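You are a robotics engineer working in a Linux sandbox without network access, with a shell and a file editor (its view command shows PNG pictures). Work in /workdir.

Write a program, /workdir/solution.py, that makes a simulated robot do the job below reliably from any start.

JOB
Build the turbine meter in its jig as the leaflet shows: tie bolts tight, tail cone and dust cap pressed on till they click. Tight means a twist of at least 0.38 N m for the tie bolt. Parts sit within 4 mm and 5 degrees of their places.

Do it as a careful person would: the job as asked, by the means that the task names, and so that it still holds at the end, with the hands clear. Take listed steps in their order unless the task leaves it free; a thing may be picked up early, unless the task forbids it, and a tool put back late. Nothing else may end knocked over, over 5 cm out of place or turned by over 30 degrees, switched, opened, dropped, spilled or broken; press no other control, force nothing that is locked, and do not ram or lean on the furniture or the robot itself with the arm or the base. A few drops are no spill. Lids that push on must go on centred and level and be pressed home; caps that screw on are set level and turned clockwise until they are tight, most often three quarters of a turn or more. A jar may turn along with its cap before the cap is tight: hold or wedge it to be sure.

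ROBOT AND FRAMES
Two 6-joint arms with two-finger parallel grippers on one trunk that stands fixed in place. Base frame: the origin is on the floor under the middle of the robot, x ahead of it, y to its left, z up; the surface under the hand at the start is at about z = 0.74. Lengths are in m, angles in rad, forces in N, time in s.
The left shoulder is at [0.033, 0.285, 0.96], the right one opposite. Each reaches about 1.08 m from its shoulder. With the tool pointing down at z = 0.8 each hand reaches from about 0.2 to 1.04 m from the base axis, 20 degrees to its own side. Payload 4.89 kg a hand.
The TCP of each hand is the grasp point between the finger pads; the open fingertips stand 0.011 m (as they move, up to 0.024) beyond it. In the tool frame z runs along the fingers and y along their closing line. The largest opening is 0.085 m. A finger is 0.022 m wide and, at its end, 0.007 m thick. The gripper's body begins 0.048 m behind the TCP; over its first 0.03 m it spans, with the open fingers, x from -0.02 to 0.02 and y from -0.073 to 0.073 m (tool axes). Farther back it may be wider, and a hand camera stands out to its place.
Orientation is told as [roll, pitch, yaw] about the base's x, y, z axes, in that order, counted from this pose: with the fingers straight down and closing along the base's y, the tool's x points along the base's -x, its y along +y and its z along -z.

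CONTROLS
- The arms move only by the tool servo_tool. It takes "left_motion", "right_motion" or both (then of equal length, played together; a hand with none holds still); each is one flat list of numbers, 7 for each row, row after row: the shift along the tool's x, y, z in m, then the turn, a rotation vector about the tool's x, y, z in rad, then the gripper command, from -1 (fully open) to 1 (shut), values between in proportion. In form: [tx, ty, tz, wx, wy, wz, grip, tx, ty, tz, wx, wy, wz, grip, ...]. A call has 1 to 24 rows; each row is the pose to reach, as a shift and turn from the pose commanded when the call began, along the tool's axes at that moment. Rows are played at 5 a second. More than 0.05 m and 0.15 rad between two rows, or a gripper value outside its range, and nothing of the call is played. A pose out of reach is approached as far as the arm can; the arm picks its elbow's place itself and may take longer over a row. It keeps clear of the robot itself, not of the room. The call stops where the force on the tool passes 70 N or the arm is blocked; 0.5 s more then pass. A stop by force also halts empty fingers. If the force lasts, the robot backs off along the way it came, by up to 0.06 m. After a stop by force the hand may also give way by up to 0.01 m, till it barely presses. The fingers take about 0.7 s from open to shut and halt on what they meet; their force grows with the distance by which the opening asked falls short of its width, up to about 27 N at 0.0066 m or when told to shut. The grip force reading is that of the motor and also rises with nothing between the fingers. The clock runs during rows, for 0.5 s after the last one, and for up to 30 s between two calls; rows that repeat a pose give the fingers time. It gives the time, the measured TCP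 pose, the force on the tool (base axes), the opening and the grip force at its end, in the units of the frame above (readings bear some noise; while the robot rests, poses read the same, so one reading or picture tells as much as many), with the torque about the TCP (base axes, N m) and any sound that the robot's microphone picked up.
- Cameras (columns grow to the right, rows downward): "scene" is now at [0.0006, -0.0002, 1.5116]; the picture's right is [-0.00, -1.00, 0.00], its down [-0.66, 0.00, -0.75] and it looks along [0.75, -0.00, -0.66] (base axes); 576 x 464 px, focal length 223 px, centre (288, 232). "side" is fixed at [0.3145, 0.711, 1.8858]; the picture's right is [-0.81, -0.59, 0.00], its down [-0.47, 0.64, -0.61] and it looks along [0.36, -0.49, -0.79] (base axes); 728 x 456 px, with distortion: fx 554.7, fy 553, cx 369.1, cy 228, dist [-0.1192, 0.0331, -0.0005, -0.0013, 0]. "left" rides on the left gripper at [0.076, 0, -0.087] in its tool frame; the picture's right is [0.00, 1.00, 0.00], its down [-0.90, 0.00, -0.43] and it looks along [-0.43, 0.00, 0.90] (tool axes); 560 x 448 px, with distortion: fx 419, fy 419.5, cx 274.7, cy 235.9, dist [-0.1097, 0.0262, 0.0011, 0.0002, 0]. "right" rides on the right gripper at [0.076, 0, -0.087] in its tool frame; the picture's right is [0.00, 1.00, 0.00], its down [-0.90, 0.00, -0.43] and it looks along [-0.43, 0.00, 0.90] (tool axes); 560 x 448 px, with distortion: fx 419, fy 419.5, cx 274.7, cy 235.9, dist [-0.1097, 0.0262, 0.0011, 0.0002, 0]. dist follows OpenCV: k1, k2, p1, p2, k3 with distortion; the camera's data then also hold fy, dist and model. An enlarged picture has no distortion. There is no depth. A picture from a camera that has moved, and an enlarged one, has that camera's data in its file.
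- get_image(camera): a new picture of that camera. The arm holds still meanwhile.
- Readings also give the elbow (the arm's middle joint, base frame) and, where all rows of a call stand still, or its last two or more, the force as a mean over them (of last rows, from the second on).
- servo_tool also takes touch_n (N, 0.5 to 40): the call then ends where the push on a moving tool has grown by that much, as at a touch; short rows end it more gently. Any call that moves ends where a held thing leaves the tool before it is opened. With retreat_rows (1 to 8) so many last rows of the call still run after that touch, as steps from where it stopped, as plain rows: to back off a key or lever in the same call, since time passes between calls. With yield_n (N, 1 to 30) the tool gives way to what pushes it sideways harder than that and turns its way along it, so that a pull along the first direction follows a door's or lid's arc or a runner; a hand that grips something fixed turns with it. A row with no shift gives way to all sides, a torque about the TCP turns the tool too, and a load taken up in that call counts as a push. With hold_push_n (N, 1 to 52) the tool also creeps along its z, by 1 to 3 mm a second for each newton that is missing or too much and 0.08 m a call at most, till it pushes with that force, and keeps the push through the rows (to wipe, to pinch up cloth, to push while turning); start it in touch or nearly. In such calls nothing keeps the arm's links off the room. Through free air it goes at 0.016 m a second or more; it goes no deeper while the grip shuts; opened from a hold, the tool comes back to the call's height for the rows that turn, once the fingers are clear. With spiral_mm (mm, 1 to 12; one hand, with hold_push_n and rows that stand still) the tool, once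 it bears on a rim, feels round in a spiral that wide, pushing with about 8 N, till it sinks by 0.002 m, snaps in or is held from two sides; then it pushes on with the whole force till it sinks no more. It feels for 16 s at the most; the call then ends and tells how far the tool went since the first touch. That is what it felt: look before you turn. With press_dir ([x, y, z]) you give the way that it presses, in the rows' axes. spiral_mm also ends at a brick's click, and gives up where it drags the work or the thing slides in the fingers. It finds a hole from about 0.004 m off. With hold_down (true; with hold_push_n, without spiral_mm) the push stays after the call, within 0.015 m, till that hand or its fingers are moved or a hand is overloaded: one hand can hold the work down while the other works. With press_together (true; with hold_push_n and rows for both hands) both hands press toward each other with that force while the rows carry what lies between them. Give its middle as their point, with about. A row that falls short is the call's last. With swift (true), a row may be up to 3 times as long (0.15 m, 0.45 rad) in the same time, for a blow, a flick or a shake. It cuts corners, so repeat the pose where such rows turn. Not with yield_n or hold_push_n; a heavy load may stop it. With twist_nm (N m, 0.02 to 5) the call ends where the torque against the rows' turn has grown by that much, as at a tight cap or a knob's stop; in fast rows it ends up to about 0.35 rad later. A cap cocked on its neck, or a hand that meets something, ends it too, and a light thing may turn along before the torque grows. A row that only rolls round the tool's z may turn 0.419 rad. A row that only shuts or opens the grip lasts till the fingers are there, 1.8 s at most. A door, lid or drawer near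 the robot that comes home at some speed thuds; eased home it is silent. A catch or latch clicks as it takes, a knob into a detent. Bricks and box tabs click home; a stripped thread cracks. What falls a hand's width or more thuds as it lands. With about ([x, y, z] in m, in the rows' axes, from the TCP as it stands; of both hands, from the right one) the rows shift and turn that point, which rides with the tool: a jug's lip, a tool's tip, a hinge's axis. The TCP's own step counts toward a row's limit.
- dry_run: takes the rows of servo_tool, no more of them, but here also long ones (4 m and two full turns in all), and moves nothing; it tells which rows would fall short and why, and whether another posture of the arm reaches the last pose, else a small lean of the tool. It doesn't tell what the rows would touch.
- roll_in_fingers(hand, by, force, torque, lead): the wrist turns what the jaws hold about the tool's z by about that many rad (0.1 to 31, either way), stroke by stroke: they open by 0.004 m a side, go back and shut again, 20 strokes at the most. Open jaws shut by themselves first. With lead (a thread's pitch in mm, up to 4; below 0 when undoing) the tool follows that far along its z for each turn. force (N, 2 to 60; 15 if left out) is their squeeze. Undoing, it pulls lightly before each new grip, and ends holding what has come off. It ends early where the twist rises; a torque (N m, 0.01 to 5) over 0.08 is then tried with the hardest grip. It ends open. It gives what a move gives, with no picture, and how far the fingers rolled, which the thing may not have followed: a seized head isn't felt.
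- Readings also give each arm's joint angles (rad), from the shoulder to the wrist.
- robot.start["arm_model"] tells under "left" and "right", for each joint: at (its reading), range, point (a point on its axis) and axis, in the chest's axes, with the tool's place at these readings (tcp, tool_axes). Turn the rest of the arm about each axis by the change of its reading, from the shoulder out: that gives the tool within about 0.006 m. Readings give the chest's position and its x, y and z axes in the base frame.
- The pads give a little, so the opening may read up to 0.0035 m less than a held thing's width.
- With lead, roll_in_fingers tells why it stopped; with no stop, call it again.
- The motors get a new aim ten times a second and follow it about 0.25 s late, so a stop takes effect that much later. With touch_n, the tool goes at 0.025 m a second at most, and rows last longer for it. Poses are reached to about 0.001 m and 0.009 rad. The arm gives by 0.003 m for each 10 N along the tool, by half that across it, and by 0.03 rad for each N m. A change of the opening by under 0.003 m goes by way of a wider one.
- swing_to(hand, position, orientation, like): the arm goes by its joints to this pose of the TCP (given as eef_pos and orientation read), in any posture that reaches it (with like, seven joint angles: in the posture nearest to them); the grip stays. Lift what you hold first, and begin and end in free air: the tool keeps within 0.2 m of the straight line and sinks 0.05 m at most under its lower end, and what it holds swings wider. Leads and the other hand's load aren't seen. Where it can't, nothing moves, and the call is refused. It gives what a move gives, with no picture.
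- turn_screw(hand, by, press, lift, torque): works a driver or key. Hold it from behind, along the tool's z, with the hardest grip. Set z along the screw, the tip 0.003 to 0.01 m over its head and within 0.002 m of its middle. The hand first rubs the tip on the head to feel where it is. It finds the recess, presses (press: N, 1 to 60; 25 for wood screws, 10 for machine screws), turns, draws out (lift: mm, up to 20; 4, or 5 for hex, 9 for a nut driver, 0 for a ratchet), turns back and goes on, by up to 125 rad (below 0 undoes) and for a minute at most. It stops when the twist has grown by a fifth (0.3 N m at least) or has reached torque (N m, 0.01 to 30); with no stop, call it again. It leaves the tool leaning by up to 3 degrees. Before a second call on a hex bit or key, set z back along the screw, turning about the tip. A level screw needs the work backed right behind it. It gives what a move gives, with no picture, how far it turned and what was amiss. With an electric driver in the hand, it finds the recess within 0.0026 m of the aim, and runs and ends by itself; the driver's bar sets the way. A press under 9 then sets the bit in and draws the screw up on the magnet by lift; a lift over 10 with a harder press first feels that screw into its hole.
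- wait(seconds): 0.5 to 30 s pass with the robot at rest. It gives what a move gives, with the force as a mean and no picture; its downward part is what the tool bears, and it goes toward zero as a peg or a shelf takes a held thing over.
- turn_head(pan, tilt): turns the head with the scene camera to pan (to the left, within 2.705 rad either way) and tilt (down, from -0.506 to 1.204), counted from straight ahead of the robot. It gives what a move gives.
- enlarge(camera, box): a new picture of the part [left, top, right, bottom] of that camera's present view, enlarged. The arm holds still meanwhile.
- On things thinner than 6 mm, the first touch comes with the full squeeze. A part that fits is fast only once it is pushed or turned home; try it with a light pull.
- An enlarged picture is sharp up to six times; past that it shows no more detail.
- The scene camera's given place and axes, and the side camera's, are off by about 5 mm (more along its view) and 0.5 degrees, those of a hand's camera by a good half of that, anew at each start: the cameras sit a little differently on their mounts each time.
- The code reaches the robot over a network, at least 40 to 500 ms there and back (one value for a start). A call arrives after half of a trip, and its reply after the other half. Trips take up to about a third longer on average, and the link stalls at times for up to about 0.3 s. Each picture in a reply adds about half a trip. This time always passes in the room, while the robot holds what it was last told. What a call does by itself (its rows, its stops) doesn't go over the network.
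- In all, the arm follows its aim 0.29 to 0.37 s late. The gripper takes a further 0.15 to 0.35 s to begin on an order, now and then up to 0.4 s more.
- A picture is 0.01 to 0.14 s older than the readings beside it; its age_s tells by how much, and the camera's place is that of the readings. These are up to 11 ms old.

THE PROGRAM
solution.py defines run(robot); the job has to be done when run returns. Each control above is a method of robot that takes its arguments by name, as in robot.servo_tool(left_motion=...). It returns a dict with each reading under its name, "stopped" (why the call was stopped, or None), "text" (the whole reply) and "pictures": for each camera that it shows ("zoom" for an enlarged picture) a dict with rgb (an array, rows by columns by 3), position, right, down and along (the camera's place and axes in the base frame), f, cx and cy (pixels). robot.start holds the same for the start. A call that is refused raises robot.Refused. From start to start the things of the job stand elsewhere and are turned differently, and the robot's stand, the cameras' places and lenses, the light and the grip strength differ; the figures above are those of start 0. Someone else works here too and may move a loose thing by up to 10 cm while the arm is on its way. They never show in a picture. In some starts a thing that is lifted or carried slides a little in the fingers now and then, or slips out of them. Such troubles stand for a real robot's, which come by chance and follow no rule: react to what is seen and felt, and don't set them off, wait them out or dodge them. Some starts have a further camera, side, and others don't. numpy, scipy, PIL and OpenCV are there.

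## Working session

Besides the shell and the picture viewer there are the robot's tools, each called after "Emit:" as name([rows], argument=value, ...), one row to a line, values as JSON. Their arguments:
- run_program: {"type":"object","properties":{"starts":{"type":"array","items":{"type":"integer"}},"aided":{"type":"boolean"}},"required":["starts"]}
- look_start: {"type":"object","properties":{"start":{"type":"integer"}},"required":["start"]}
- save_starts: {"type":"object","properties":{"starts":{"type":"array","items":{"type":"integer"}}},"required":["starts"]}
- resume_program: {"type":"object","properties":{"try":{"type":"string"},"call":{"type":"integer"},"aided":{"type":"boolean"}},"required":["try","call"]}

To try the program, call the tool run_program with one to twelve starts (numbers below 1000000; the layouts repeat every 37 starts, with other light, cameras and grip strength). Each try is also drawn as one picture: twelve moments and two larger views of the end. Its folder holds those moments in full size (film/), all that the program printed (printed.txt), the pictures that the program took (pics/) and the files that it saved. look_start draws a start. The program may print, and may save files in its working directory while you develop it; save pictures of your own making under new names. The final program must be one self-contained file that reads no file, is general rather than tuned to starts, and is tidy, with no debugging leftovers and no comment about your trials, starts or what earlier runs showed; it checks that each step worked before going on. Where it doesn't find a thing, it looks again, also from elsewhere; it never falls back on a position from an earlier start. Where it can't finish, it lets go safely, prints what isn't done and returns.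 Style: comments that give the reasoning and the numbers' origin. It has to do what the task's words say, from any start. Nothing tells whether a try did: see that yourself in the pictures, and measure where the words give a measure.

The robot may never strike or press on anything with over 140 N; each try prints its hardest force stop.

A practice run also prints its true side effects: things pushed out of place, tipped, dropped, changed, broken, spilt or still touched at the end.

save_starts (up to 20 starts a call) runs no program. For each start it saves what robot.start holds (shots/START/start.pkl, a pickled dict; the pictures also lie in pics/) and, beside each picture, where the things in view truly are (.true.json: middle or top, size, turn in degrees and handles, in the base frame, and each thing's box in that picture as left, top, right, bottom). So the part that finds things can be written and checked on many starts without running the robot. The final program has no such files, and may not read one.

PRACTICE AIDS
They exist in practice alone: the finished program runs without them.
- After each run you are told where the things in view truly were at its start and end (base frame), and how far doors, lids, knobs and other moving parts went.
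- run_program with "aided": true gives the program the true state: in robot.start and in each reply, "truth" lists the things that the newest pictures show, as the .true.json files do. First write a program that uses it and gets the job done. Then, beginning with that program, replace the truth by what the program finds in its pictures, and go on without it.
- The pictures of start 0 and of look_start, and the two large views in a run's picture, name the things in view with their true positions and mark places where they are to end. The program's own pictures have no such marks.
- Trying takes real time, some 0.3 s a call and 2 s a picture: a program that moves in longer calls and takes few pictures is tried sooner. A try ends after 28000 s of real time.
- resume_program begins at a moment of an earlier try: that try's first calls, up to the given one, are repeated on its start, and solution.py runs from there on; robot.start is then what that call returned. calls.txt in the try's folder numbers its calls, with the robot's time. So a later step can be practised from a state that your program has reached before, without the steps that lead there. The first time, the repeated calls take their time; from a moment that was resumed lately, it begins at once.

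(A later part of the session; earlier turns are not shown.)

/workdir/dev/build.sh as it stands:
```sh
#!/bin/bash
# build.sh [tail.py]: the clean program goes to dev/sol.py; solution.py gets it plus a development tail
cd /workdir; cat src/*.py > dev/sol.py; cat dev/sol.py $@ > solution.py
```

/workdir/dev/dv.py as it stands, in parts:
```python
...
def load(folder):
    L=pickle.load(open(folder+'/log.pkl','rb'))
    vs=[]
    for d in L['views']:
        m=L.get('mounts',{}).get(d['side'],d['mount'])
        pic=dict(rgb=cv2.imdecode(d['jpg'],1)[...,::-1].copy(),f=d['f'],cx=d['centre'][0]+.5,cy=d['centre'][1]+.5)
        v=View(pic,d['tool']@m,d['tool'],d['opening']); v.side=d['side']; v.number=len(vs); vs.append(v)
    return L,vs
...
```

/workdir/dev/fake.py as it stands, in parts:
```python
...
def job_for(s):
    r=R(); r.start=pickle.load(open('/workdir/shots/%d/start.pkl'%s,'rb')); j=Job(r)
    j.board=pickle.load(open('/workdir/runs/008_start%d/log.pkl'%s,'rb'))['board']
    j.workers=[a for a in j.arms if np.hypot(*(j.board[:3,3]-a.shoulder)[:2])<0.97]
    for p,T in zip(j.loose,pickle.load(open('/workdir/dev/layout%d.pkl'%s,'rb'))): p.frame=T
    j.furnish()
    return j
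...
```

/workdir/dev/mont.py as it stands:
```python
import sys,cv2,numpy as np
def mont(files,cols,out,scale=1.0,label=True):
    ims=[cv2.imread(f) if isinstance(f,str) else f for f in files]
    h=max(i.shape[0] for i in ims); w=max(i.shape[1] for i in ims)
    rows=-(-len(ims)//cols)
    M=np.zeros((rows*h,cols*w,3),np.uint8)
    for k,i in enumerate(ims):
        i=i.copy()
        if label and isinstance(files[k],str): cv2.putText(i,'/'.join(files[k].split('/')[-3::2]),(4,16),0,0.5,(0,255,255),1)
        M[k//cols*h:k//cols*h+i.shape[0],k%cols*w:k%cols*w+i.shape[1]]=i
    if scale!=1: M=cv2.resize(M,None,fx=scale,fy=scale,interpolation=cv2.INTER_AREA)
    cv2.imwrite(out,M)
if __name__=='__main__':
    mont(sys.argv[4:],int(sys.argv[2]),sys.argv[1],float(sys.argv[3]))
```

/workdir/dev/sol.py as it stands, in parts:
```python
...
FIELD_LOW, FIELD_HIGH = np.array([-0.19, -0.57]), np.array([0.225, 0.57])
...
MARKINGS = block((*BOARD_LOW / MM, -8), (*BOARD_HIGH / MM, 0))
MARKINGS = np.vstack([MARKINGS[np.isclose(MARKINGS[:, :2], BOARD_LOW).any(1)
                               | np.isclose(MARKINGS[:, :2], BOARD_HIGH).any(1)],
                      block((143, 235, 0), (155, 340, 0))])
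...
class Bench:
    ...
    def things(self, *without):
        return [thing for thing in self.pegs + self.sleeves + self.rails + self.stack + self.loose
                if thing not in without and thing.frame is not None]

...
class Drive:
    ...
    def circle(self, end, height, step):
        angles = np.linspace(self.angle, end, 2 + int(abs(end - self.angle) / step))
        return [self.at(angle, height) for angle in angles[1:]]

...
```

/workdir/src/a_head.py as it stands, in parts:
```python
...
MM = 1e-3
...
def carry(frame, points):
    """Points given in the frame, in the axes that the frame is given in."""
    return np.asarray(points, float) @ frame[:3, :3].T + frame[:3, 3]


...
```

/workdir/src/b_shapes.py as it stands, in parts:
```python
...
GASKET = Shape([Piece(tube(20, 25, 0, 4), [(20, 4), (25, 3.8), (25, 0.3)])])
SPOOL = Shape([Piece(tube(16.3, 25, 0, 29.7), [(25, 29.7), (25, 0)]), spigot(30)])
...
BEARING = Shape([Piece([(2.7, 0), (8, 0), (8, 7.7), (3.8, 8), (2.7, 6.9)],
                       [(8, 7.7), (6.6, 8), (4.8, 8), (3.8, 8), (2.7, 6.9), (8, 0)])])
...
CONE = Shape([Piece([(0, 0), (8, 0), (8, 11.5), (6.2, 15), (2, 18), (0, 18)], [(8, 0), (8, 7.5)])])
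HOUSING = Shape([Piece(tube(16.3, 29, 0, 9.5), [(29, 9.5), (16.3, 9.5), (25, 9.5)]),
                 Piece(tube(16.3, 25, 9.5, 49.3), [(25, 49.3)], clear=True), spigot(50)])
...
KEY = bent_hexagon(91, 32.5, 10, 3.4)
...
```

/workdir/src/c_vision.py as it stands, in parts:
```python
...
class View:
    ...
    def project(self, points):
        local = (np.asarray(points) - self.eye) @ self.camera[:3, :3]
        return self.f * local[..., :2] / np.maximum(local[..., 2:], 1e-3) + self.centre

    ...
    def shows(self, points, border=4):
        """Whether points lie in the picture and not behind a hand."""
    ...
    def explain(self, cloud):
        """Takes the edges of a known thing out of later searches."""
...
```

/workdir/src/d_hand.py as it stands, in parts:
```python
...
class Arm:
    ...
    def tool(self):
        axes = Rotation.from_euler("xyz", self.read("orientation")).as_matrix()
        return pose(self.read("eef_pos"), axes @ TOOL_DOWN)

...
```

```bash
cd /workdir && cat src/g_hands.py
```

```text
# --------------------------------------------------------------------------
# Picking and placing
# --------------------------------------------------------------------------

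class Hands(Planner):
    @property
    def clicks(self):
        return sum(arm.clicks for arm in self.arms)

    def approach(self, part, goal, stances):
        """Plans a grasp and hovers before it, till a look from there bears the plan out."""
        for _ in range(4):
            grasp, before = self.plan(part, goal, stances), part.frame
            if grasp is None:
                raise Awkward(f"no grasp suits the {part.name}")
            note("plan", part.name, grasp.arm.side, grasp.opening / MM, grasp.arm.posture(part.frame @ grasp.hold), part.frame @ grasp.hold, grasp.seat @ grasp.hold)
            hover = part.frame @ shifted(grasp.hold, way_to(part, grasp.hold) * HOVER)
            self.travel(grasp.arm, hover, grasp.opening)
            if not self.locate(grasp.arm, part):
                raise Trouble(f"the {part.name} is not where it was seen")
            if apart(before, part.frame) < 3 * MM and angle_between(before, part.frame) < 4 * DEG:
                return grasp
        part.frame = None
        raise Trouble(f"the looks at the {part.name} don't agree")

    def pick(self, part, goal, stances=None):
        """Grips the part and lifts it. Gives the Grasp as it came out."""
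        part.haunts = [part.frame] * part.propped
        grasp = self.approach(part, goal, stances)
        arm, hold, way, frame = grasp.arm, grasp.hold, way_to(part, grasp.hold), part.frame
        part.frame, part.propped, part.haunts = None, False, [frame]

        def back(distance):
            return frame @ shifted(hold, way * distance)

        # The pause just short of the part takes out the arm's play. Should the part have been
        # moved meanwhile, the fingers stop on it at 5 N.
        tips = (0, 0, tip_reach(part.width))
        stopped = arm.steer(back(part.zone[1] - part.tips + 6 * MM), tips, step=0.005, touch_n=5)
        for _ in range(3):
            stopped = stopped or arm.steer(back(0), tips, step=0.003, touch_n=5)
            miss = np.linalg.norm(carry(arm.tool, tips) - carry(back(0), tips))
            if miss < 1.2 * MM:
                break
        note("down", (inverse(frame) @ arm.tool - hold)[:3, 3] / MM, arm.reply["stopped"])
        if miss < 2.5 * MM:
            arm.grip(0)
        note("grip", arm.opening / MM, arm.force, arm.read("grasp_force"))
        if not arm.holds(part.width):
            arm.grip(grasp.opening)
            arm.move(back(HOVER))
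            raise Trouble(f"the fingers didn't get the {part.name}")
        hold = inverse(frame) @ arm.tool
        centring = (part.shape.middle - hold[:3, 3]) @ hold[:3, 1]  # done by the closing fingers
        arm.move(shifted(arm.aim, UP * HOVER), step=0.01)
        self.mind(arm, part)
        return grasp._replace(hold=hold @ pose((0, centring, 0)))

    def mind(self, arm, part):
        if not arm.holds(part.width) or "left the tool" in (arm.reply["stopped"] or ""):
            raise Trouble(f"the {part.name} slipped out of the fingers")

    def measure_hold(self, arm, part, hold, mark):
        """How the part sits in the fingers now; None if the pictures don't tell."""
        shape = part.shape
        middle = part.middle(arm.tool @ inverse(hold))
        view = arm.look(middle, 2 * shape.span + shape.height * (1 + hold[2, 2] / 2) + 0.02)
        guess = view.tool @ inverse(hold)
        if shape in RODS:
            side = self.side_view(arm, middle, mark)
            match, frame = fit_held_rod(view, side, shape, guess)
            note("hold2", part.name, view=side, shape=shape, fit=frame)
        else:
            match, frame = fit_held(view, shape, guess)
        note("hold", part.name, match, view.tool[:3, :3].T @ (frame[:3, 3] - guess[:3, 3]) / MM, view.tool[:3, :3].T @ turn_vector(frame @ inverse(guess)) / DEG, view=view, shape=shape, fit=frame)
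        return inverse(unspun(shape, frame, guess)) @ view.tool if match > PRESENT else None

    def bring(self, grasp, part, goal):
        """Carries the part to just over the goal, and measures it there. Gives the true Grasp."""
        arm, hold, _, seat = grasp
        height = goal.entry + ABOVE
        for _ in range(4):
            self.travel(arm, shifted(seat, rising(seat) * height) @ hold,
                        below=max(np.linalg.norm(hold[:3, 3]), 0.025))
            part.haunts = [seat, part.haunts[-1]]
            self.mind(arm, part)
            true = self.measure_hold(arm, part, hold, goal.mark)
            if true is None:
                height += 15 * MM  # for another background
            elif np.linalg.norm((true - hold)[:3, 3]) < 5 * MM and angle_between(true, hold) < 3 * DEG:
                return grasp._replace(hold=true, seat=seat)
            else:
                hold, seat = true, self.best_seat(arm, part, true, goal)[1]
                if seat is None:
                    break
        raise Awkward(f"the {part.name} sits badly in the fingers")

    def aim(self, grasp, goal):
        """Steers the part's foot to 3 mm over where it enters, and to within 0.5 mm of the axis."""
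        arm, hold, _, seat = grasp
        foot = inverse(hold)[:3, 3]
        for height in np.array([8, 3, 3, 3]) * MM:
            spot = shifted(seat, rising(seat) * (goal.entry + height))
            arm.steer(spot @ hold, foot, step=0.004)
            error = carry(arm.tool, foot) - spot[:3, 3]
            if height < 5 * MM and np.hypot(*error[:2]) < 0.5 * MM:
                break
        note("aim", error / MM)

    def sink(self, grasp, part, goal, feel):
        """Lowers the part till it bears, and says whether it went home.

        feel: if it stays on a rim, it is to feel round for its way in.
        """
        arm, hold, _, seat = grasp
        clicks = self.clicks

        def height():
            return (arm.tool @ inverse(hold) - seat)[2, 3]

        def push(depth, step, force):
            stopped = arm.move(shifted(seat, -rising(seat) * depth) @ hold, step=step, touch_n=force)
            note("push", force, (arm.tool @ inverse(hold) - seat)[:3, 3] / MM, arm.force, brief(arm.reply))
            self.mind(arm, part)
            return stopped

        # 2.5 mm too far makes about 4 N, as the arm gives.
        stopped = push(2.5 * MM, max(1.5 * MM, goal.entry / 40), 6)
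        if part.shape is BOLT and goal.mark.shape is not SLEEVE:
            # It must come to rest on its thread; beside it, it would sink on by 7 mm.
            return (stopped or push(5.5 * MM, 1 * MM, 3)) and -4 * MM < height() < 5 * MM
        snaps = part.shape in SNAPS and goal.slack == EXACT
        for force in (20, 35) * snaps:
            if self.clicks == clicks and height() < 6 * MM:
                push(force * 0.6 * MM, 1 * MM, force)
        if feel and height() > goal.drop + 1.5 * MM and self.clicks == clicks and part.shape not in RODS:
            arm.press([arm.aim] * 2, 8, spiral_mm=3)
            note("spiral", height() / MM, arm.force, brief(arm.reply))
            self.mind(arm, part)
            for force in (20, 35) * snaps:
                if self.clicks == clicks and height() < 6 * MM:
                    push(force * 0.6 * MM, 1 * MM, force)
        return self.clicks > clicks if snaps else height() < goal.drop + 1.5 * MM

    def put(self, grasp, part, goal):
        """Puts the held part on the goal, and measures where it has come to rest."""
        for attempt in range(4):
            grasp = self.bring(grasp, part, goal)
            arm, hold, _, seat = grasp
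            self.aim(grasp, goal)
            self.mind(arm, part)
            if self.sink(grasp, part, goal, feel=attempt > 0):
                break
            rise = goal.entry + ABOVE - (arm.tool @ inverse(hold) - seat)[2, 3]
            arm.move(shifted(arm.aim, rising(seat) * rise), step=0.005)
        else:
            raise Awkward(f"the {part.name} doesn't go home")
        arm.move(shifted(arm.tool, UP * 0.5 * MM))
        arm.grip(part.width + 8 * MM)
        arm.move(shifted(arm.aim, self.way_off(seat, hold)), step=0.012)
        self.check(arm, part, seat, goal.slack)

    def check(self, arm, part, seat, slack):
        """Enters the part's pose if a picture shows it on the seat."""
        shape = part.shape
        view = self.close_view(arm, part, seat, 0.015)
        ray = unit(part.middle(seat) - view.eye)
        normal = UP if ray[2] < -0.5 else ray
        frame = view.slide(shape, seat, 0.7 * slack, grain=0.3 * MM, normal=normal)[1]
        # A rod's outline says little about its distance.
        match, free = refine([view], shape, frame, [(0.5 if shape in RODS else 2) * MM] * 3 + [0.1] * 3)
        note("check", part.name, match, (part.middle(free) - part.middle(seat)) / MM, np.linalg.norm(np.cross(free[:3, 2], seat[:3, 2])) / DEG, turn_vector(free @ inverse(seat))[2] / DEG, view=view, shape=shape, fit=free)
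        if match > (PRESENT if shape in RODS else MATCHED) and part.sits([seat], slack, free):
            # Knowing the height and the lean makes the place the more exact.
            part.frame = refine([view], shape, frame, (2 * MM, 2 * MM, *STANDING[2:]))[1]
            part.propped = True

    # ---- mishaps

    def deliver(self, part, seats, host, drop=0.0, slack=EXACT):
        """Gets the part onto one of the seats, wherever it is or falls on the way."""
        clicks, awkward = self.clicks, False
        for _ in range(12):
            try:
                self.empty_hands(part)
                self.find(part)
                if part.sits(seats, slack) and (part.shape not in SNAPS or self.clicks > clicks):
                    return
                goal = self.spare_goal(part) if awkward else self.goal(part, seats, host, drop, slack)
                awkward = False
                self.put(self.pick(part, goal), part, goal)
            except Trouble as trouble:
                print(trouble)
                note("TROUBLE", trouble)
                awkward = isinstance(trouble, Awkward) and part.frame is not None
        raise Stuck(f"the {part.name} doesn't get to its place")

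    def spare_goal(self, part):
        """A place where the part can be stood up, to be taken afresh."""
        if part.shape in RODS:
            goals = (self.goal(part, turns(sleeve.frame), [sleeve], 3 * MM) for sleeve in self.sleeves
                     if all(apart(sleeve.frame, each.frame) > 5 * MM for each in self.loose
                            if each.frame is not None))
        else:
            goals = (self.goal(part, turns(spot), [], 3 * MM, ROUGH) for spot in self.free_spots(part))
        for goal in goals:
            if self.plan(part, goal):
                return goal
        raise Stuck(f"the {part.name} lies where no hand can take it")

    def empty_hands(self, part):
        """Opens a shut hand, and first sets down what it still holds."""
        for arm in self.arms:
            if arm.asked == 0:
                arm.rest()
                if arm.opening > 2 * MM:
                    part.haunts = [self.set_down(arm, part)]
                self.park(arm)
                arm.grip(OPEN)

    def set_down(self, arm, part):
        """Lowers the hand's load, just as it is held, onto a free spot. Gives that spot."""
        high = UP * (part.shape.height + 0.02)
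        spot = min(self.free_spots(part),
                   key=lambda each: arm.strain(pose(each[:3, 3], arm.aim[:3, :3]), high) == np.inf)
        over = pose(spot[:3, 3] + high, arm.aim[:3, :3])
        self.travel(arm, over, below=part.shape.height)
        arm.move(shifted(over, -UP * headroom(inverse(self.board) @ over, arm.opening)),
                 step=0.003, touch_n=4)
        arm.grip(arm.opening + 14 * MM)
        arm.move(shifted(arm.aim, UP * HOVER), step=0.012)
        return spot
```

```bash
cd /workdir && cat src/h_key.py src/i_job.py; cat dev/u7.py dev/fake.py; sed -n 1,30p dev/t5.py
```

```text
# --------------------------------------------------------------------------
# The hex key. An upright hand doesn't reach over the far bolt, so the key is
# held at a slant, by its bend, and the hand circles the bolt's axis.
# --------------------------------------------------------------------------

SLANT = 30 * DEG
FLAT = 60 * DEG
BACKLASH = 6 * DEG  # a 6 mm key turns this far either way in a 6.3 mm socket
SOCKET = 4.7 * MM  # its depth
TIGHT = 0.46  # N m; the 0.38 asked for, and four times the noise of the reading


class Drive:
    """A hand with the key over one bolt. head: the top of that bolt. angle: the key's yaw."""

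    def __init__(self, arm, hold, head, angle):
        self.arm, self.hold, self.head, self.angle = arm, hold, head, angle

    def at(self, angle, height):
        """The tool's pose with the key's tip this high over the head."""
        return spun(shifted(self.head, UP * height), angle) @ self.hold

    @property
    def tip(self):
        return (self.arm.tool @ inverse(self.hold) - self.head)[:3, 3]

    @property
    def twist(self):
        """The torque about the bolt's axis."""
        lever = (self.arm.tool - self.head)[:3, 3]
        return abs(self.arm.read("moment") + np.cross(lever, self.arm.force))[2]

    def circle(self, end, height, step):
        angles = np.linspace(self.angle, end, 2 + int(abs(end - self.angle) / step))
        return [self.at(angle, height) for angle in angles[1:]]

    def swing(self, end, height):
        """Draws the key up, and circles to end."""
        arm = self.arm
        arm.aim = arm.tool
        rise = UP * (height - self.tip[2])
        path = [shifted(arm.aim, rise * share) for share in (0.5, 1, 1)]
        stopped = arm.play(path + self.circle(end, height, 0.13) + [self.at(end, height)])
        if stopped:
            raise Trouble(f"the key was stopped over the bolt: {stopped.split(';')[0]}")
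        self.angle = end

    def touch(self, height, aside=0.0):
        """Steers the tip to this high over the head, and lowers it from there till it bears."""
        arm, tip = self.arm, inverse(self.hold)[:3, 3]
        offset = about_z(self.angle) @ [0, aside, 0]
        for _ in range(3):
            arm.steer(shifted(self.at(self.angle, height), offset), tip, step=0.004)
            if np.hypot(*(self.tip - offset)[:2]) < 0.3 * MM:
                break
        arm.steer(shifted(self.at(self.angle, -6 * MM), offset), tip, step=0.7 * MM, touch_n=3)

    def run(self, end):
        """Turns on to end, pressing, so that the key drops in once its flats meet the socket's.

        Says whether the twist rose before that.
        """
        while self.angle > end + 2 * DEG:
            height = self.tip[2]
            self.arm.aim = self.at(self.angle, height)
            path = self.circle(max(end, self.angle - 2.6), height, 0.12)  # what one call takes
            stopped = self.arm.press(path, PRESS, twist_nm=0.15)
            self.angle += wrap(yaw_of(self.arm.tool @ inverse(self.hold)) - self.angle)
            if stopped:
                return True
        return False

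    def pull_tight(self, end):
        """Goes on in small steps, then eases off. Gives the highest twist that was read at rest."""
        arm, height = self.arm, self.tip[2] - 1 * MM
        most = 0.0
        # Too much twist would pry the fingers apart.
        while most < TIGHT and self.angle > end and arm.opening < 14 * MM:
            self.angle -= 3 * DEG
            arm.play([self.at(self.angle, height)] * 3)
            note("pull", self.angle / DEG, self.twist, arm.opening / MM, arm.force, self.tip / MM)
            most = max(most, self.twist)
        for _ in range(12):
            if self.twist > 0.08:
                self.angle += 4 * DEG
                arm.play([self.at(self.angle, height)] * 2)
                note("ease", self.angle / DEG, self.twist, arm.opening / MM)
        return most


PRESS = 4


class Tightening(Hands):
    def stroke(self, arm, hold, head):
        """The key's first and last angle in the longest stroke that the hand can make here.

        It is a number of flats and the backlash, so that the key meets the socket again.
        """
        cloud, step = self.obstacles(head[:3, 3]), 5 * DEG
        longest, start, first = 0.0, 0.0, None
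        for angle in np.arange(0, -4 * np.pi, -step):
            tool = spun(head, angle) @ hold
            if arm.strain(tool, UP * ABOVE) < 1.2 and clearance(tool, 6 * MM, cloud) > 0.01:
                first = angle if first is None else first
                longest, start = max((longest, start), (first - angle, first))
            else:
                first = None
        length = FLAT * int((longest - BACKLASH) / FLAT) + BACKLASH
        start -= (longest - length) / 2
        return start, start - length

    def gauge(self, drive, key, first, last, mark):
        """Measures the bolt's head from two sides, and the key's tip against it."""
        arm = drive.arm
        drive.swing(max(np.arange(first - FLAT, last - 1 * DEG, -15 * DEG),
                        key=lambda angle: min(self.broadside(arm, drive.at(angle, 0)), 0.7)), ABOVE)
        hold = self.measure_hold(arm, key, drive.hold, mark)
        drive.hold = drive.hold if hold is None else hold
        spot = drive.head[:3, 3] + UP * 8 * MM
        views = [arm.look(spot, 0.045)]
        drive.swing(first, ABOVE)
        views.append(arm.look(spot, 0.045))
        frame = shifted(drive.head, -UP * BOLT_HEAD.height)
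        frame = sighted(views, BOLT_HEAD, frame, 5 * MM, 0.2 * MM)[1]
        match, frame = refine(views, BOLT_HEAD, frame, [2 * MM] * 3 + [1e-4] * 3)
        note("head2", "bolt", view=views[0], shape=BOLT_HEAD, fit=frame)
        note("head", "bolt", match, (frame - drive.head)[:3, 3] / MM + [0, 0, 8], inverse(self.board) @ frame, view=views[1], shape=BOLT_HEAD, fit=frame)
        if match > PRESENT:
            drive.head = shifted(frame, UP * BOLT_HEAD.height)
        # The picture gives the line of sight to the tip; a touch beside the socket, its height.
        drive.touch(4 * MM, aside=4 * MM)
        arm.press([arm.aim] * 4, 3)
        error = drive.tip[2]
        drive.swing(first, 7 * MM)
        view = views[1]
        frame = shifted(view.tool @ inverse(drive.hold), -UP * error)
        frame = view.slide(KEY_TIP, frame, 5 * MM, grain=0.2 * MM)[1]
        match, frame = refine([view], KEY_TIP, frame, (*STANDING[:5], 1e-4))
        note("tip", "key", match, error / MM, (inverse(view.tool @ inverse(drive.hold)) @ frame)[:3, 3] / MM, view=view, shape=KEY_TIP, fit=frame)
        if match > MATCHED and abs(error) < 5 * MM:
            drive.hold = inverse(frame) @ view.tool

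    def screw_down(self, arm, hold, key, bolt, mark):
        """Turns the bolt till it is tight. Gives the hold as it was last measured."""
        head = pose(carry(bolt.frame, UP * BOLT.height))
        first, last = self.stroke(arm, hold, head)
        note("stroke", arm.side, first / DEG, (first - last) / DEG)
        if first - last < FLAT:
            raise Stuck("no hand can swing the key over a bolt")
        drive = Drive(arm, hold, head, first)
        self.travel(arm, drive.at(first, ABOVE), below=0.09)
        misses = 3
        for _ in range(60):  # the bolt has six turns to go, or 18 of the shortest strokes
            self.mind(arm, key)
            if misses == 3:
                self.gauge(drive, key, first, last, mark)
                misses = 0
            key.haunts = [spun(shifted(drive.head, -UP * SOCKET), first), key.haunts[-1]]
            drive.touch(1.5 * MM)
            note("set", drive.tip / MM)
            twist = drive.pull_tight(last) if drive.run(last) else 0.0
            # A stroke lowers the head by 1 mm at most, so a deeper tip is in the socket.
            entered = drive.tip[2] < -2.5 * MM
            note("run", "IN" if entered else "out", (first - drive.angle) / DEG, drive.tip / MM, arm.force, twist)
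            misses = 0 if entered else misses + 1
            drive.head[2, 3] += np.clip(drive.tip[2] + SOCKET * entered, -1.3 * MM, 0.3 * MM)
            bolt.frame = shifted(drive.head, -UP * BOLT.height)
            if entered and twist >= TIGHT:
                drive.swing(drive.angle, ABOVE)
                return drive.hold
            drive.swing(first, 7 * MM)
        raise Stuck("a tie bolt doesn't get tight")

    def stand_key(self, arm, key, hold):
        """Stands the key in an empty sleeve, turned so that the arm can take it in this hold."""
        self.empty_hands(key)
        self.find(key)
        goals = []
        for sleeve in (self.sleeves[1], self.sleeves[0], self.sleeves[2]):
            cloud = self.obstacles(sleeve.frame[:3, 3], key, sleeve)
            seats = [seat for seat in turns(sleeve.frame) if arm.strain(seat @ hold, UP * HOVER) < 0.8
                     and passage(seat @ hold, UP * HOVER, 0.02, cloud) > 6 * MM]
            goals += [self.goal(key, seats, [sleeve], 3 * MM, 6 * MM)] if seats else []
        if not goals:
            raise Stuck("the key can't be stood in a sleeve")
        goal = next((each for each in goals if key.sits(each.seats, each.slack) or self.plan(key, each)),
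                    goals[0])
        self.deliver(key, goal.seats, [goal.mark], goal.drop, goal.slack)
        stood = min(goal.seats, key=lambda seat: angle_between(seat, key.frame))
        return goal._replace(seats=[stood], arms=[arm])

    def tighten(self, key, bolts, mark):
        """Tightens the bolts. The key ends in a sleeve again, or wherever it has fallen."""
        hold = shifted(key.grasp(np.pi, SLANT), UP * 4 * MM)
        heads = [pose(carry(bolt.frame, UP * BOLT.height)) for bolt in bolts]
        sleeve = self.sleeves[1].frame @ pose((0, 0, 0.15), TOOL_DOWN)
        # The arm whose shortest stroke is the longest, provided it gets at the sleeves.
        arm = max(self.workers, key=lambda each: (each.leaned(sleeve, most=SLANT) is not None,
                  min(np.subtract(*self.stroke(each, hold, head)) for head in heads),
                  each is self.nearest(sleeve[:3, 3])))
        todo = list(bolts)
        for _ in range(6):
            try:
                goal = self.stand_key(arm, key, hold)
                grasp = self.pick(key, goal, [(0, hold)])
                while todo:
                    grasp = grasp._replace(hold=self.screw_down(arm, grasp.hold, key, todo[0], mark))
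                    todo.pop(0)
                self.put(grasp, key, goal)
            except Trouble as trouble:
                print(trouble)
                note("TROUBLE", trouble)
            if not todo:
                return
        raise Stuck("the key doesn't stay in the hand")


# --------------------------------------------------------------------------
# The job
# --------------------------------------------------------------------------

# The leaflet's order, with the height of each part's foot over the board and how
# far it may drop onto its seat (mm).
STEPS = [("gasket", 14, 6), ("inlet spool", 18, 0), ("flow straightener", 28, 14),
         ("gasket", 48, 6), ("shaft carrier", 52, 0),
         ("bearing", 78, 0), ("rotor", 86, 0), ("bearing", 100, 0), ("tail cone", 108, 0),
         ("gasket", 66, 6), ("clear housing", 70, 0), ("pick-up collar", 80, 0),
         ("gasket", 120, 6), ("outlet flange", 124, 0)]
CAP_STEP = "dust cap", 149, 0
BOLT_START = 13 * MM  # a bolt's foot, resting on the thread in the base
TUBES = BASE, SPOOL, CARRIER, HOUSING, FLANGE


class Job(Tightening):
    def part(self, name):
        """A loose part of this name; if there are several, one whose place is known."""
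        return min((part for part in self.loose if part.name == name),
                   key=lambda part: part.frame is None)

    def fitted(self, *shapes):
        return [thing for thing in self.stack if thing.shape in shapes]

    def fit(self, part, frame, drop):
        self.deliver(part, turns(frame, part.shape.period), self.stack, drop)
        self.loose.remove(part)
        self.stack.append(part)

    def stack_up(self, name, height, drop):
        """Fits a part on the meter's axis."""
        part = self.part(name)
        place = (inverse(self.board) @ self.fitted(*TUBES)[-1].frame)[:2, 3]
        # The spigots leave about 1 mm of play, of which 0.4 mm keep the stack from wandering.
        if part.shape in TUBES:
            place -= unit(place) * min(np.linalg.norm(place), 0.4 * MM)
        yaw = np.pi if part.shape is COLLAR else 0  # the leaflet shows its probe at the front
        self.fit(part, self.board @ pose((*place, height * MM), about_z(yaw)), drop * MM)

    def set_bolt(self, angle):
        """Sets a bolt through the flange's lug into the base's."""
        hole = carry(self.board, about_z(angle) @ [BOLT_CIRCLE, 0, BOLT_START])
        lugs = carry(self.fitted(FLANGE)[0].frame,
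                     [about_z(each) @ [BOLT_CIRCLE, 0, 12 * MM] for each in LUG_ANGLES])
        lug = min(lugs, key=lambda each: np.linalg.norm(each - hole))
        self.fit(self.part("tie bolt"), pose(hole, swing(UP, unit(lug - hole))), 3 * MM)

    def tighten_bolts(self):
        self.tighten(self.part("hex key"), self.fitted(BOLT), self.fitted(FLANGE)[0])

    def put_key_back(self):
        self.deliver(self.part("hex key"), [self.board @ KEY_PLACE], self.rails, 2 * MM, ROUGH)

    def steps(self):
        """The whole job, as pairs of what is to be done and a function that does it."""
        def stacking(step):
            return f"fit the {step[0]}", functools.partial(self.stack_up, *step)

        return [("find the jig", self.find_jig), ("find the parts", self.survey),
                *map(stacking, STEPS),
                *[("set a tie bolt", functools.partial(self.set_bolt, each)) for each in LUG_ANGLES],
                ("tighten the tie bolts", self.tighten_bolts), stacking(CAP_STEP),
                ("put the hex key back", self.put_key_back)]

    def withdraw(self):
        """Sets down whatever a hand still holds, and takes both hands clear."""
        lost = [part for part in self.loose if part.frame is None]
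        if lost:
            self.empty_hands(max(lost, key=lambda part: part.shape.height))
        for arm in self.arms:
            self.park(arm)


def run(robot):
    job = Job(robot)
    todo = job.steps()
    try:
        while todo:
            todo[0][1]()
            todo.pop(0)
    except (Stuck, Trouble, robot.Refused) as reason:
        print(f"Stopped: {reason}. Not done: {'; '.join(what for what, _ in todo)}.")
    try:
        job.withdraw()
    except (Trouble, robot.Refused) as reason:
        print(f"The hands are not clear: {reason}.")
    if not todo:
        print("The turbine meter is built.")
from fake import *
ims=[]
def density_of(views,board):
    cell = 2 * MM
    xs, ys = (np.arange(low, high, cell) for low, high in zip(FIELD_LOW, FIELD_HIGH))
    plane = carry(board, np.stack([*np.meshgrid(xs, ys), np.zeros((len(ys), len(xs)))], -1))
    density = np.zeros(plane.shape[:2], np.float32)
    for view in views:
        view.explain(carry(board, MARKINGS))
        seen = cv2.erode(view.shows(plane).astype(np.uint8), np.ones((7, 7)))
        edges = cv2.GaussianBlur(np.maximum(np.max(view.edge_maps(2),0)-0.2,0), (0, 0), 1)
        edges = cv2.remap(edges, (view.project(plane)/2).astype(np.float32), None, cv2.INTER_LINEAR)
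        density = np.maximum(density, cv2.GaussianBlur(edges * seen, (0, 0), 2.5))
    return density
for s,k0,skip in ((11,31,(SPOOL,)),(11,40,(SPOOL,BEARING)),(11,48,(SPOOL,CONE,GASKET)),(4,9,(BEARING,CONE,HOUSING)),(5,9,(BEARING,CONE,HOUSING))):
    L,vs=load('/workdir/runs/015_start%d'%s); j=job_for(s)
    if k0==9: k0=[v.number for v in vs if v.tool[2,3]>1.15][0]
    views=vs[k0:k0+8]
    for t in j.things():
        if t.shape not in skip:
            for v in views: v.explain(t.cloud)
    d=density_of(views,L['board']); print(np.percentile(d,[50,90,99,100]))
    ims.append(cv2.cvtColor((255*np.clip(d/0.1,0,1)**0.5).astype(np.uint8),cv2.COLOR_GRAY2BGR))
mont(ims,5,'/workdir/pics/m.png',1.0)
"""Offline: plan all steps from the true layout, to check the planner."""
from dv import *
import sol
sol.note=lambda *a,**k:None
class R: pass
def job_for(s):
    r=R(); r.start=pickle.load(open('/workdir/shots/%d/start.pkl'%s,'rb')); j=Job(r)
    j.board=pickle.load(open('/workdir/runs/008_start%d/log.pkl'%s,'rb'))['board']
    j.workers=[a for a in j.arms if np.hypot(*(j.board[:3,3]-a.shoulder)[:2])<0.97]
    for p,T in zip(j.loose,pickle.load(open('/workdir/dev/layout%d.pkl'%s,'rb'))): p.frame=T
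    j.furnish()
    return j
def tell(part,g):
    if g is None: return part.name[-5:]+' NONE'
    return '%s %s p%.0f r%.0f/%.0f%s'%(part.name[-4:],g.arm.side[0],np.arcsin(-g.hold[2,0])/DEG,g.arm.posture(part.frame@g.hold)[1]/DEG,g.arm.posture(g.seat@g.hold)[1]/DEG,' narrow' if g.opening-part.width<0.01 else '')
if __name__=='__main__':
  for s in map(int,sys.argv[1:]):
    j=job_for(s); out=[]; t0=time.time()
    def fit(name,frame,drop):
        part=j.find(name); goal=j.goal(part,turns(frame,part.shape.period),j.stack,drop); g=j.plan(part,goal,part.stances())
        out.append(tell(part,g)); part.frame=frame; j.loose.remove(part); j.stack.append(part); return part
    j.fit=fit
    for st in STEPS: fl=j.stack_up(*st)
    for a in LUG_ANGLES: j.set_bolt(fl,a)
    key=j.find('hex key'); out.append('\n   ')
    for sl in j.sleeves:
        key.frame=j.board@KEY_PLACE
        g=j.plan(key,j.goal(key,sl.frame,[sl],None,0),key.stances()); out.append(tell(key,g))
        if g:
            key.frame=g.seat; side=[(abs(abs(p) - 55) / 20, key.grasp(y * DEG, p * DEG)) for y in (-90, 90) for p in (-60, -55, -50, 50, 55, 60)]
            out.append(tell(key,j.plan(key,j.goal(key,j.board@KEY_PLACE,j.rails,2*np.pi,0),side)))
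    j.stack_up('dust cap',149,0)
    print(s,'%.0fs'%(time.time()-t0),' | '.join(out),flush=True)

STARTS = {0.5278: 0, 0.5741: 1, 0.5431: 2, 0.5586: 3, 0.5105: 4, 0.6767: 5, 0.5511: 6, 0.6919: 7, 0.6179: 8, 0.6212: 9, 0.664: 10, 0.6204: 11}
def which(robot):
    x = robot.start["left_eef_pos"][0]
    return STARTS[min(STARTS, key=lambda k: abs(k - x))]

def bare_bolt(job, angle, strokes=2):
    """Set a bolt in the bare base and start it by the fingers."""
    bolt = job.find("tie bolt")
    frame = job.board @ pose(about_z(angle) @ [BOLT_CIRCLE, 0, BOLT_START])
    goal = job.goal(bolt, turns(frame), job.stack, 3 * MM)
    stances = [(abs(p - 24) / 8, bolt.grasp(y * DEG, p * DEG)) for y in range(0, 360, 15) for p in (24,)]
    grasp = job.lower(job.pick(bolt, goal, stances), bolt, goal)
    arm, hold, _, seat = grasp
    job.loose.remove(bolt)
    first, length = job.arc(arm, hold, seat)
    first = first - 2 * np.pi * np.floor(first / (2 * np.pi))
    note("finger arc", first / DEG, length / DEG)
    now, last = 0.0, max(first - length, -2.0)
    first = min(first, 2.0)
    down = [float(x) for x in -hold[2, :3]]
    for k in range(strokes):
        base = shifted(seat, UP * ((arm.tool @ inverse(hold))[2, 3] - seat[2, 3]))
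        arm.aim = spun(base, now) @ hold
        arm.play([spun(base, a) @ hold for a in np.linspace(now, last, 2 + int((now - last) / 0.1))[1:]], hold_push_n=3, press_dir=down)
        note("finger", (inverse(job.board) @ arm.tool @ inverse(hold)), arm.force, brief(arm.reply))
        if k == strokes - 1: break
        arm.aim = arm.tool
        arm.grip(0.021)
        base = shifted(seat, UP * ((arm.tool @ inverse(hold))[2, 3] - seat[2, 3]))
```

```bash
cd /workdir && cat dev/dv.py && export OMP_NUM_THREADS=1 OPENBLAS_NUM_THREADS=1 && dev/build.sh dev/log.py && cd dev && cat > u8.py <<'E'
from fake import *
L,vs=load('/workdir/runs/015_start11')
mont([v.rgb[...,::-1].copy() for v in vs[31:39]],4,'/workdir/pics/m.png',0.7)
E
python3 u8.py
```

```text
import sys,pickle,time,glob,json,os; sys.path.insert(0,'/workdir/dev')
import sol; from sol import *
from mont import mont
np.set_printoptions(suppress=True,precision=2,linewidth=170)
def overlay(v,items,k=1,whole=True):
    im=cv2.resize(v.rgb[...,::-1],None,fx=k,fy=k,interpolation=cv2.INTER_CUBIC).copy()
    for shape,T in items:
        P,uv,n=v.outline(shape,T,whole)
        if not len(P): continue
        d,ok=v.nearest_edges(uv,n,max(1.5,0.25e-3*v.scale(P.mean(0))))
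        for u,o in zip((uv+0.5)*k-0.5,ok): cv2.circle(im,(int(round(u[0]*16)),int(round(u[1]*16))),14,(0,255,0) if o else (255,0,255),-1,cv2.LINE_AA,4)
    return im
def show(T): return '%s lean %.1f yaw %.1f'%(T[:3,3]*1000,lean_of(T)/DEG,yaw_of(T)/DEG)

def load(folder):
    L=pickle.load(open(folder+'/log.pkl','rb'))
    vs=[]
    for d in L['views']:
        m=L.get('mounts',{}).get(d['side'],d['mount'])
        pic=dict(rgb=cv2.imdecode(d['jpg'],1)[...,::-1].copy(),f=d['f'],cx=d['centre'][0]+.5,cy=d['centre'][1]+.5)
        v=View(pic,d['tool']@m,d['tool'],d['opening']); v.side=d['side']; v.number=len(vs); vs.append(v)
    return L,vs
def truth(start): 
    out={}
    for f in glob.glob('/workdir/shots/%d/pics/*.true.json'%(start%37)):
        for t in json.load(open(f))['things']: out[(t['name'],tuple(t['centre']))]=t
    return list(out.values())
```

View /workdir/pics/m.png

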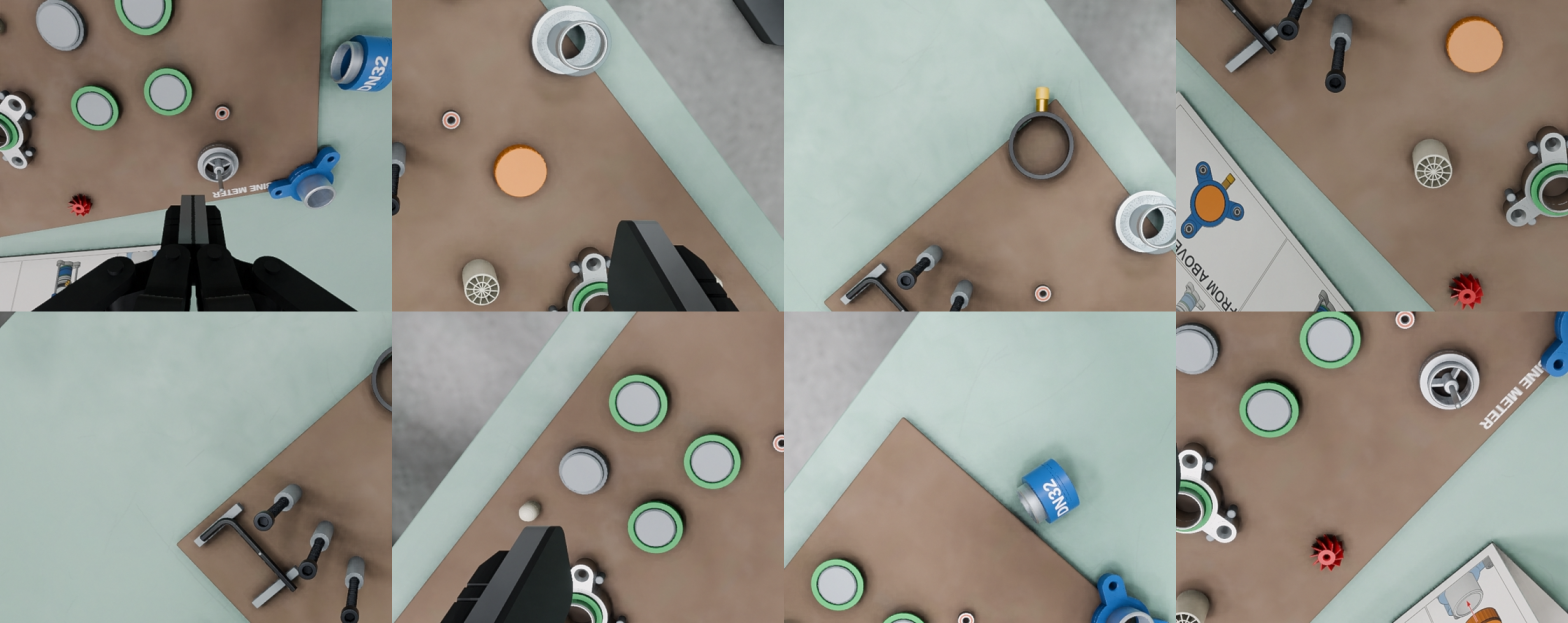

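```bash
cd /workdir/dev && export OMP_NUM_THREADS=1 OPENBLAS_NUM_THREADS=1 && cat > u7.py <<'E'
from fake import *
ims=[]
def density_of(views,board):
    cell = 2 * MM
    xs, ys = (np.arange(low, high, cell) for low, high in zip(FIELD_LOW, FIELD_HIGH))
    plane = carry(board, np.stack([*np.meshgrid(xs, ys), np.zeros((len(ys), len(xs)))], -1))
    density = np.zeros(plane.shape[:2], np.float32)
    for view in views:
        view.explain(carry(board, MARKINGS))
        image = np.clip(view.image,0,255).astype(np.uint8)
        odd = np.linalg.norm(image - cv2.medianBlur(image, 101).astype(np.float32), axis=-1)
        odd = np.clip(odd / 20 - 1, 0, 1) * cv2.erode(view.unexplained, np.ones((7, 7)))
        odd = cv2.remap(odd, view.project(plane).astype(np.float32), None, cv2.INTER_LINEAR)
        seen = cv2.erode(view.shows(plane).astype(np.uint8), np.ones((7, 7)))
        density = np.maximum(density, cv2.GaussianBlur(odd * seen, (0, 0), 3))
    return density
for s,k0,skip in ((11,32,(SPOOL,)),(11,40,(SPOOL,BEARING)),(11,48,(SPOOL,CONE,GASKET)),(4,9,(BEARING,CONE,HOUSING)),(5,9,(BEARING,CONE,HOUSING,KEY)),(3,9,(BEARING,CONE,HOUSING,KEY))):
    L,vs=load('/workdir/runs/015_start%d'%s); j=job_for(s)
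    if k0==9: k0=[v.number for v in vs if v.tool[2,3]>1.15][0]
    views=vs[k0:k0+8]
    for t in j.things():
        if t.shape not in skip:
            for v in views: v.explain(t.cloud)
    d=density_of(views,L['board']); print(np.percentile(d,[50,90,99,100]))
    ims.append(cv2.cvtColor((255*np.clip(d,0,1)**0.5).astype(np.uint8),cv2.COLOR_GRAY2BGR))
mont(ims,6,'/workdir/pics/m.png',1.0)
E
python3 u7.py
```

```text
[0.   0.02 0.36 0.97]
[0.   0.03 0.53 0.99]
[0.   0.04 0.51 0.9 ]
[0.   0.06 0.56 0.89]
[0.   0.08 0.63 0.97]
[0.   0.05 0.47 0.99]
```

View /workdir/pics/m.png

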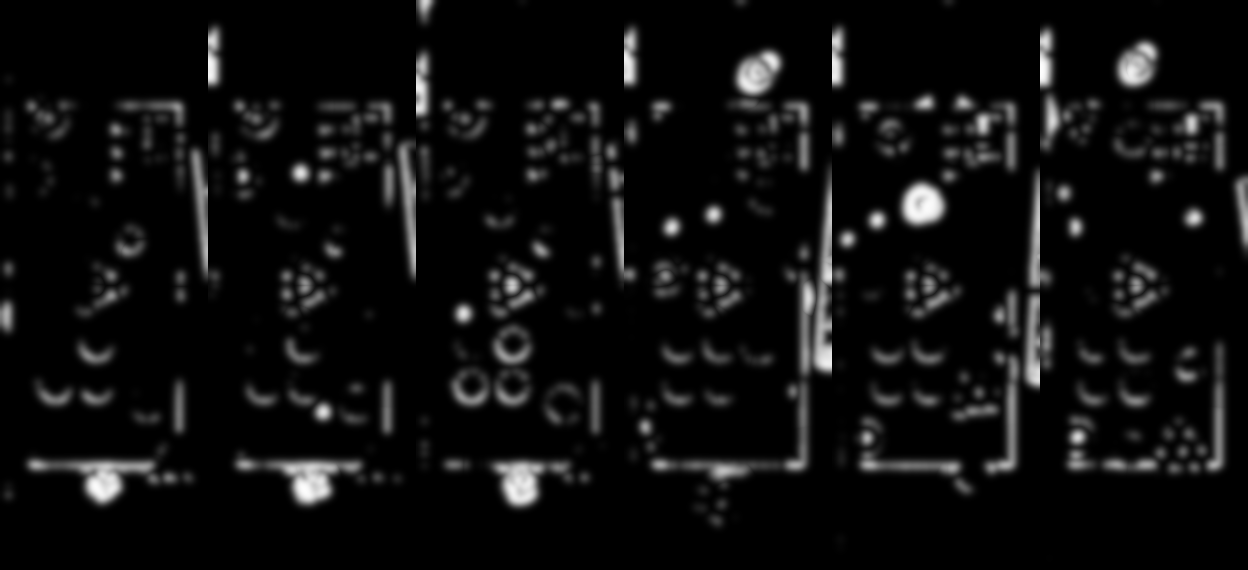

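```bash
cd /workdir/dev && export OMP_NUM_THREADS=1 OPENBLAS_NUM_THREADS=1 && cat > u8.py <<'E'
from fake import *
ims=[]
for s,ks in ((11,(33,35,37,38)),(4,(9,10,12,15))):
  L,vs=load('/workdir/runs/015_start%d'%s)
  k0=[v.number for v in vs if v.tool[2,3]>1.15][0]-9 if s==4 else 0
  for k in ks:
    v=vs[k+k0]; im=v.rgb[...,::-1].copy()
    P=carry(L['board'],MARKINGS); P=P[v.shows(P)]
    for u in v.project(P): cv2.circle(im,(int(u[0]),int(u[1])),0,(0,0,255),-1)
    ims.append(im)
mont(ims,4,'/workdir/pics/m.png',0.8)
E
python3 u8.py
```

```text
(no output)
```

View /workdir/pics/m.png

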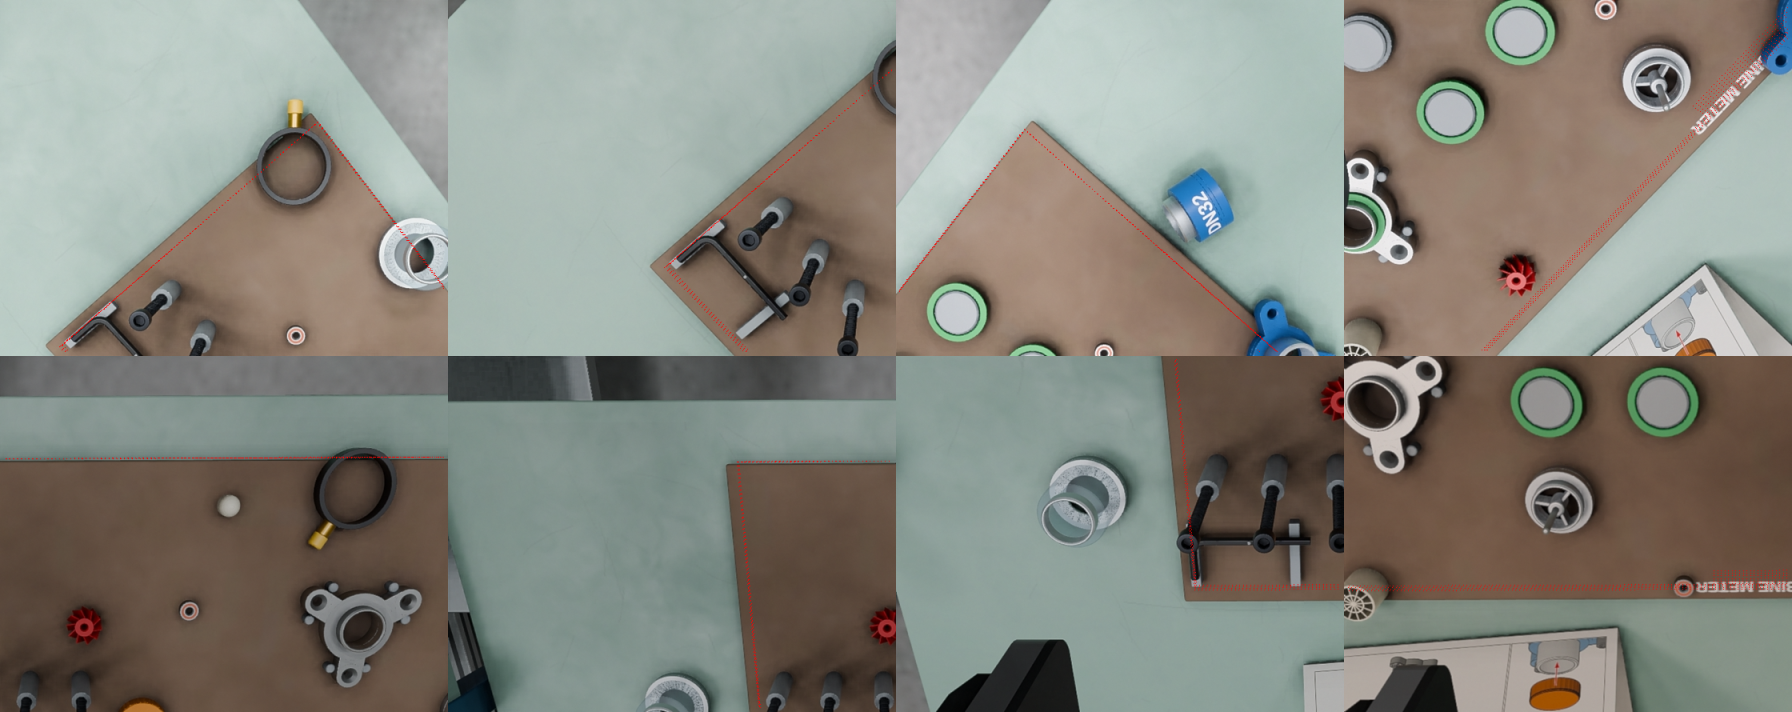

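```bash
cd /workdir/dev && export OMP_NUM_THREADS=1 OPENBLAS_NUM_THREADS=1 && cat > u8.py <<'E'
from fake import *
for s in (11,4,5,3,9,2):
  L,vs=load('/workdir/runs/015_start%d'%s); B=L['board']
  k0=[v.number for v in vs if v.tool[2,3]>1.15][0]
  out=[]
  for axis,guess,rng in ((0,-0.13,(-.3,.3)),(0,0.17,(-.3,.2)),(1,-0.36,(-.1,.15)),(1,0.36,(-.1,.15))):
    res=[]
    for v in vs[k0:k0+8]:
        t=np.arange(*rng,0.004); d=np.arange(-0.012,0.012,0.00025)
        P=np.zeros((len(t),len(d),3)); P[...,axis]=guess+d; P[...,1-axis]=t[:,None]
        P=carry(B,P); ok=v.shows(P).all(1)
        if ok.sum()<10: continue
        im=cv2.remap(v.image,v.project(P[ok]).astype(np.float32),None,cv2.INTER_LINEAR)
        g=np.linalg.norm(np.diff(np.median(im,0),axis=0),axis=1); res.append((guess+d[g.argmax()]+0.000125)*1000)
    out.append(np.round(res,1))
  print(s,*out)
# lettering
L,vs=load('/workdir/runs/015_start4'); B=L['board']; k0=[v.number for v in vs if v.tool[2,3]>1.15][0]
xs,ys=np.arange(0.1,0.2,0.0005),np.arange(0.15,0.4,0.0005)
P=carry(B,np.stack([*np.meshgrid(xs,ys,indexing='ij'),np.zeros((len(xs),len(ys)))],-1))
mont([cv2.remap(v.rgb[...,::-1],v.project(P).astype(np.float32),None,1) for v in vs[k0+6:k0+8]],2,'/workdir/pics/m.png',1.0)
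E
python3 u8.py
```

```text
11 [-130.6 -130.6 -130.1 -130.1] [169.1 169.1 169.1] [-359.6 -359.6] [358.1 370.1]
4 [-129.1 -129.1 -131.1 -134.6] [170.6 170.4 168.6] [-359.4 -359.4] [359.4 361.1]
5 [-131.1 -131.1 -129.4 -129.9] [168.6 168.9 170.4] [-359.4 -359.1] [359.4 359.4]
3 [-129.9 -130.1 -130.9 -131.1] [169.4 169.4 168.9] [-359.9 -360.1] [359.4 355.9]
9 [-131.1 -131.4 -130.9 -130.9] [168.6 168.6 168.9] [-359.6 -359.4] [358.9 358.9]
2 [-129.9 -130.1 -130.9 -130.6] [170.1 169.9 168.6] [-359.4 -359.6] [357.9 358.1]
```

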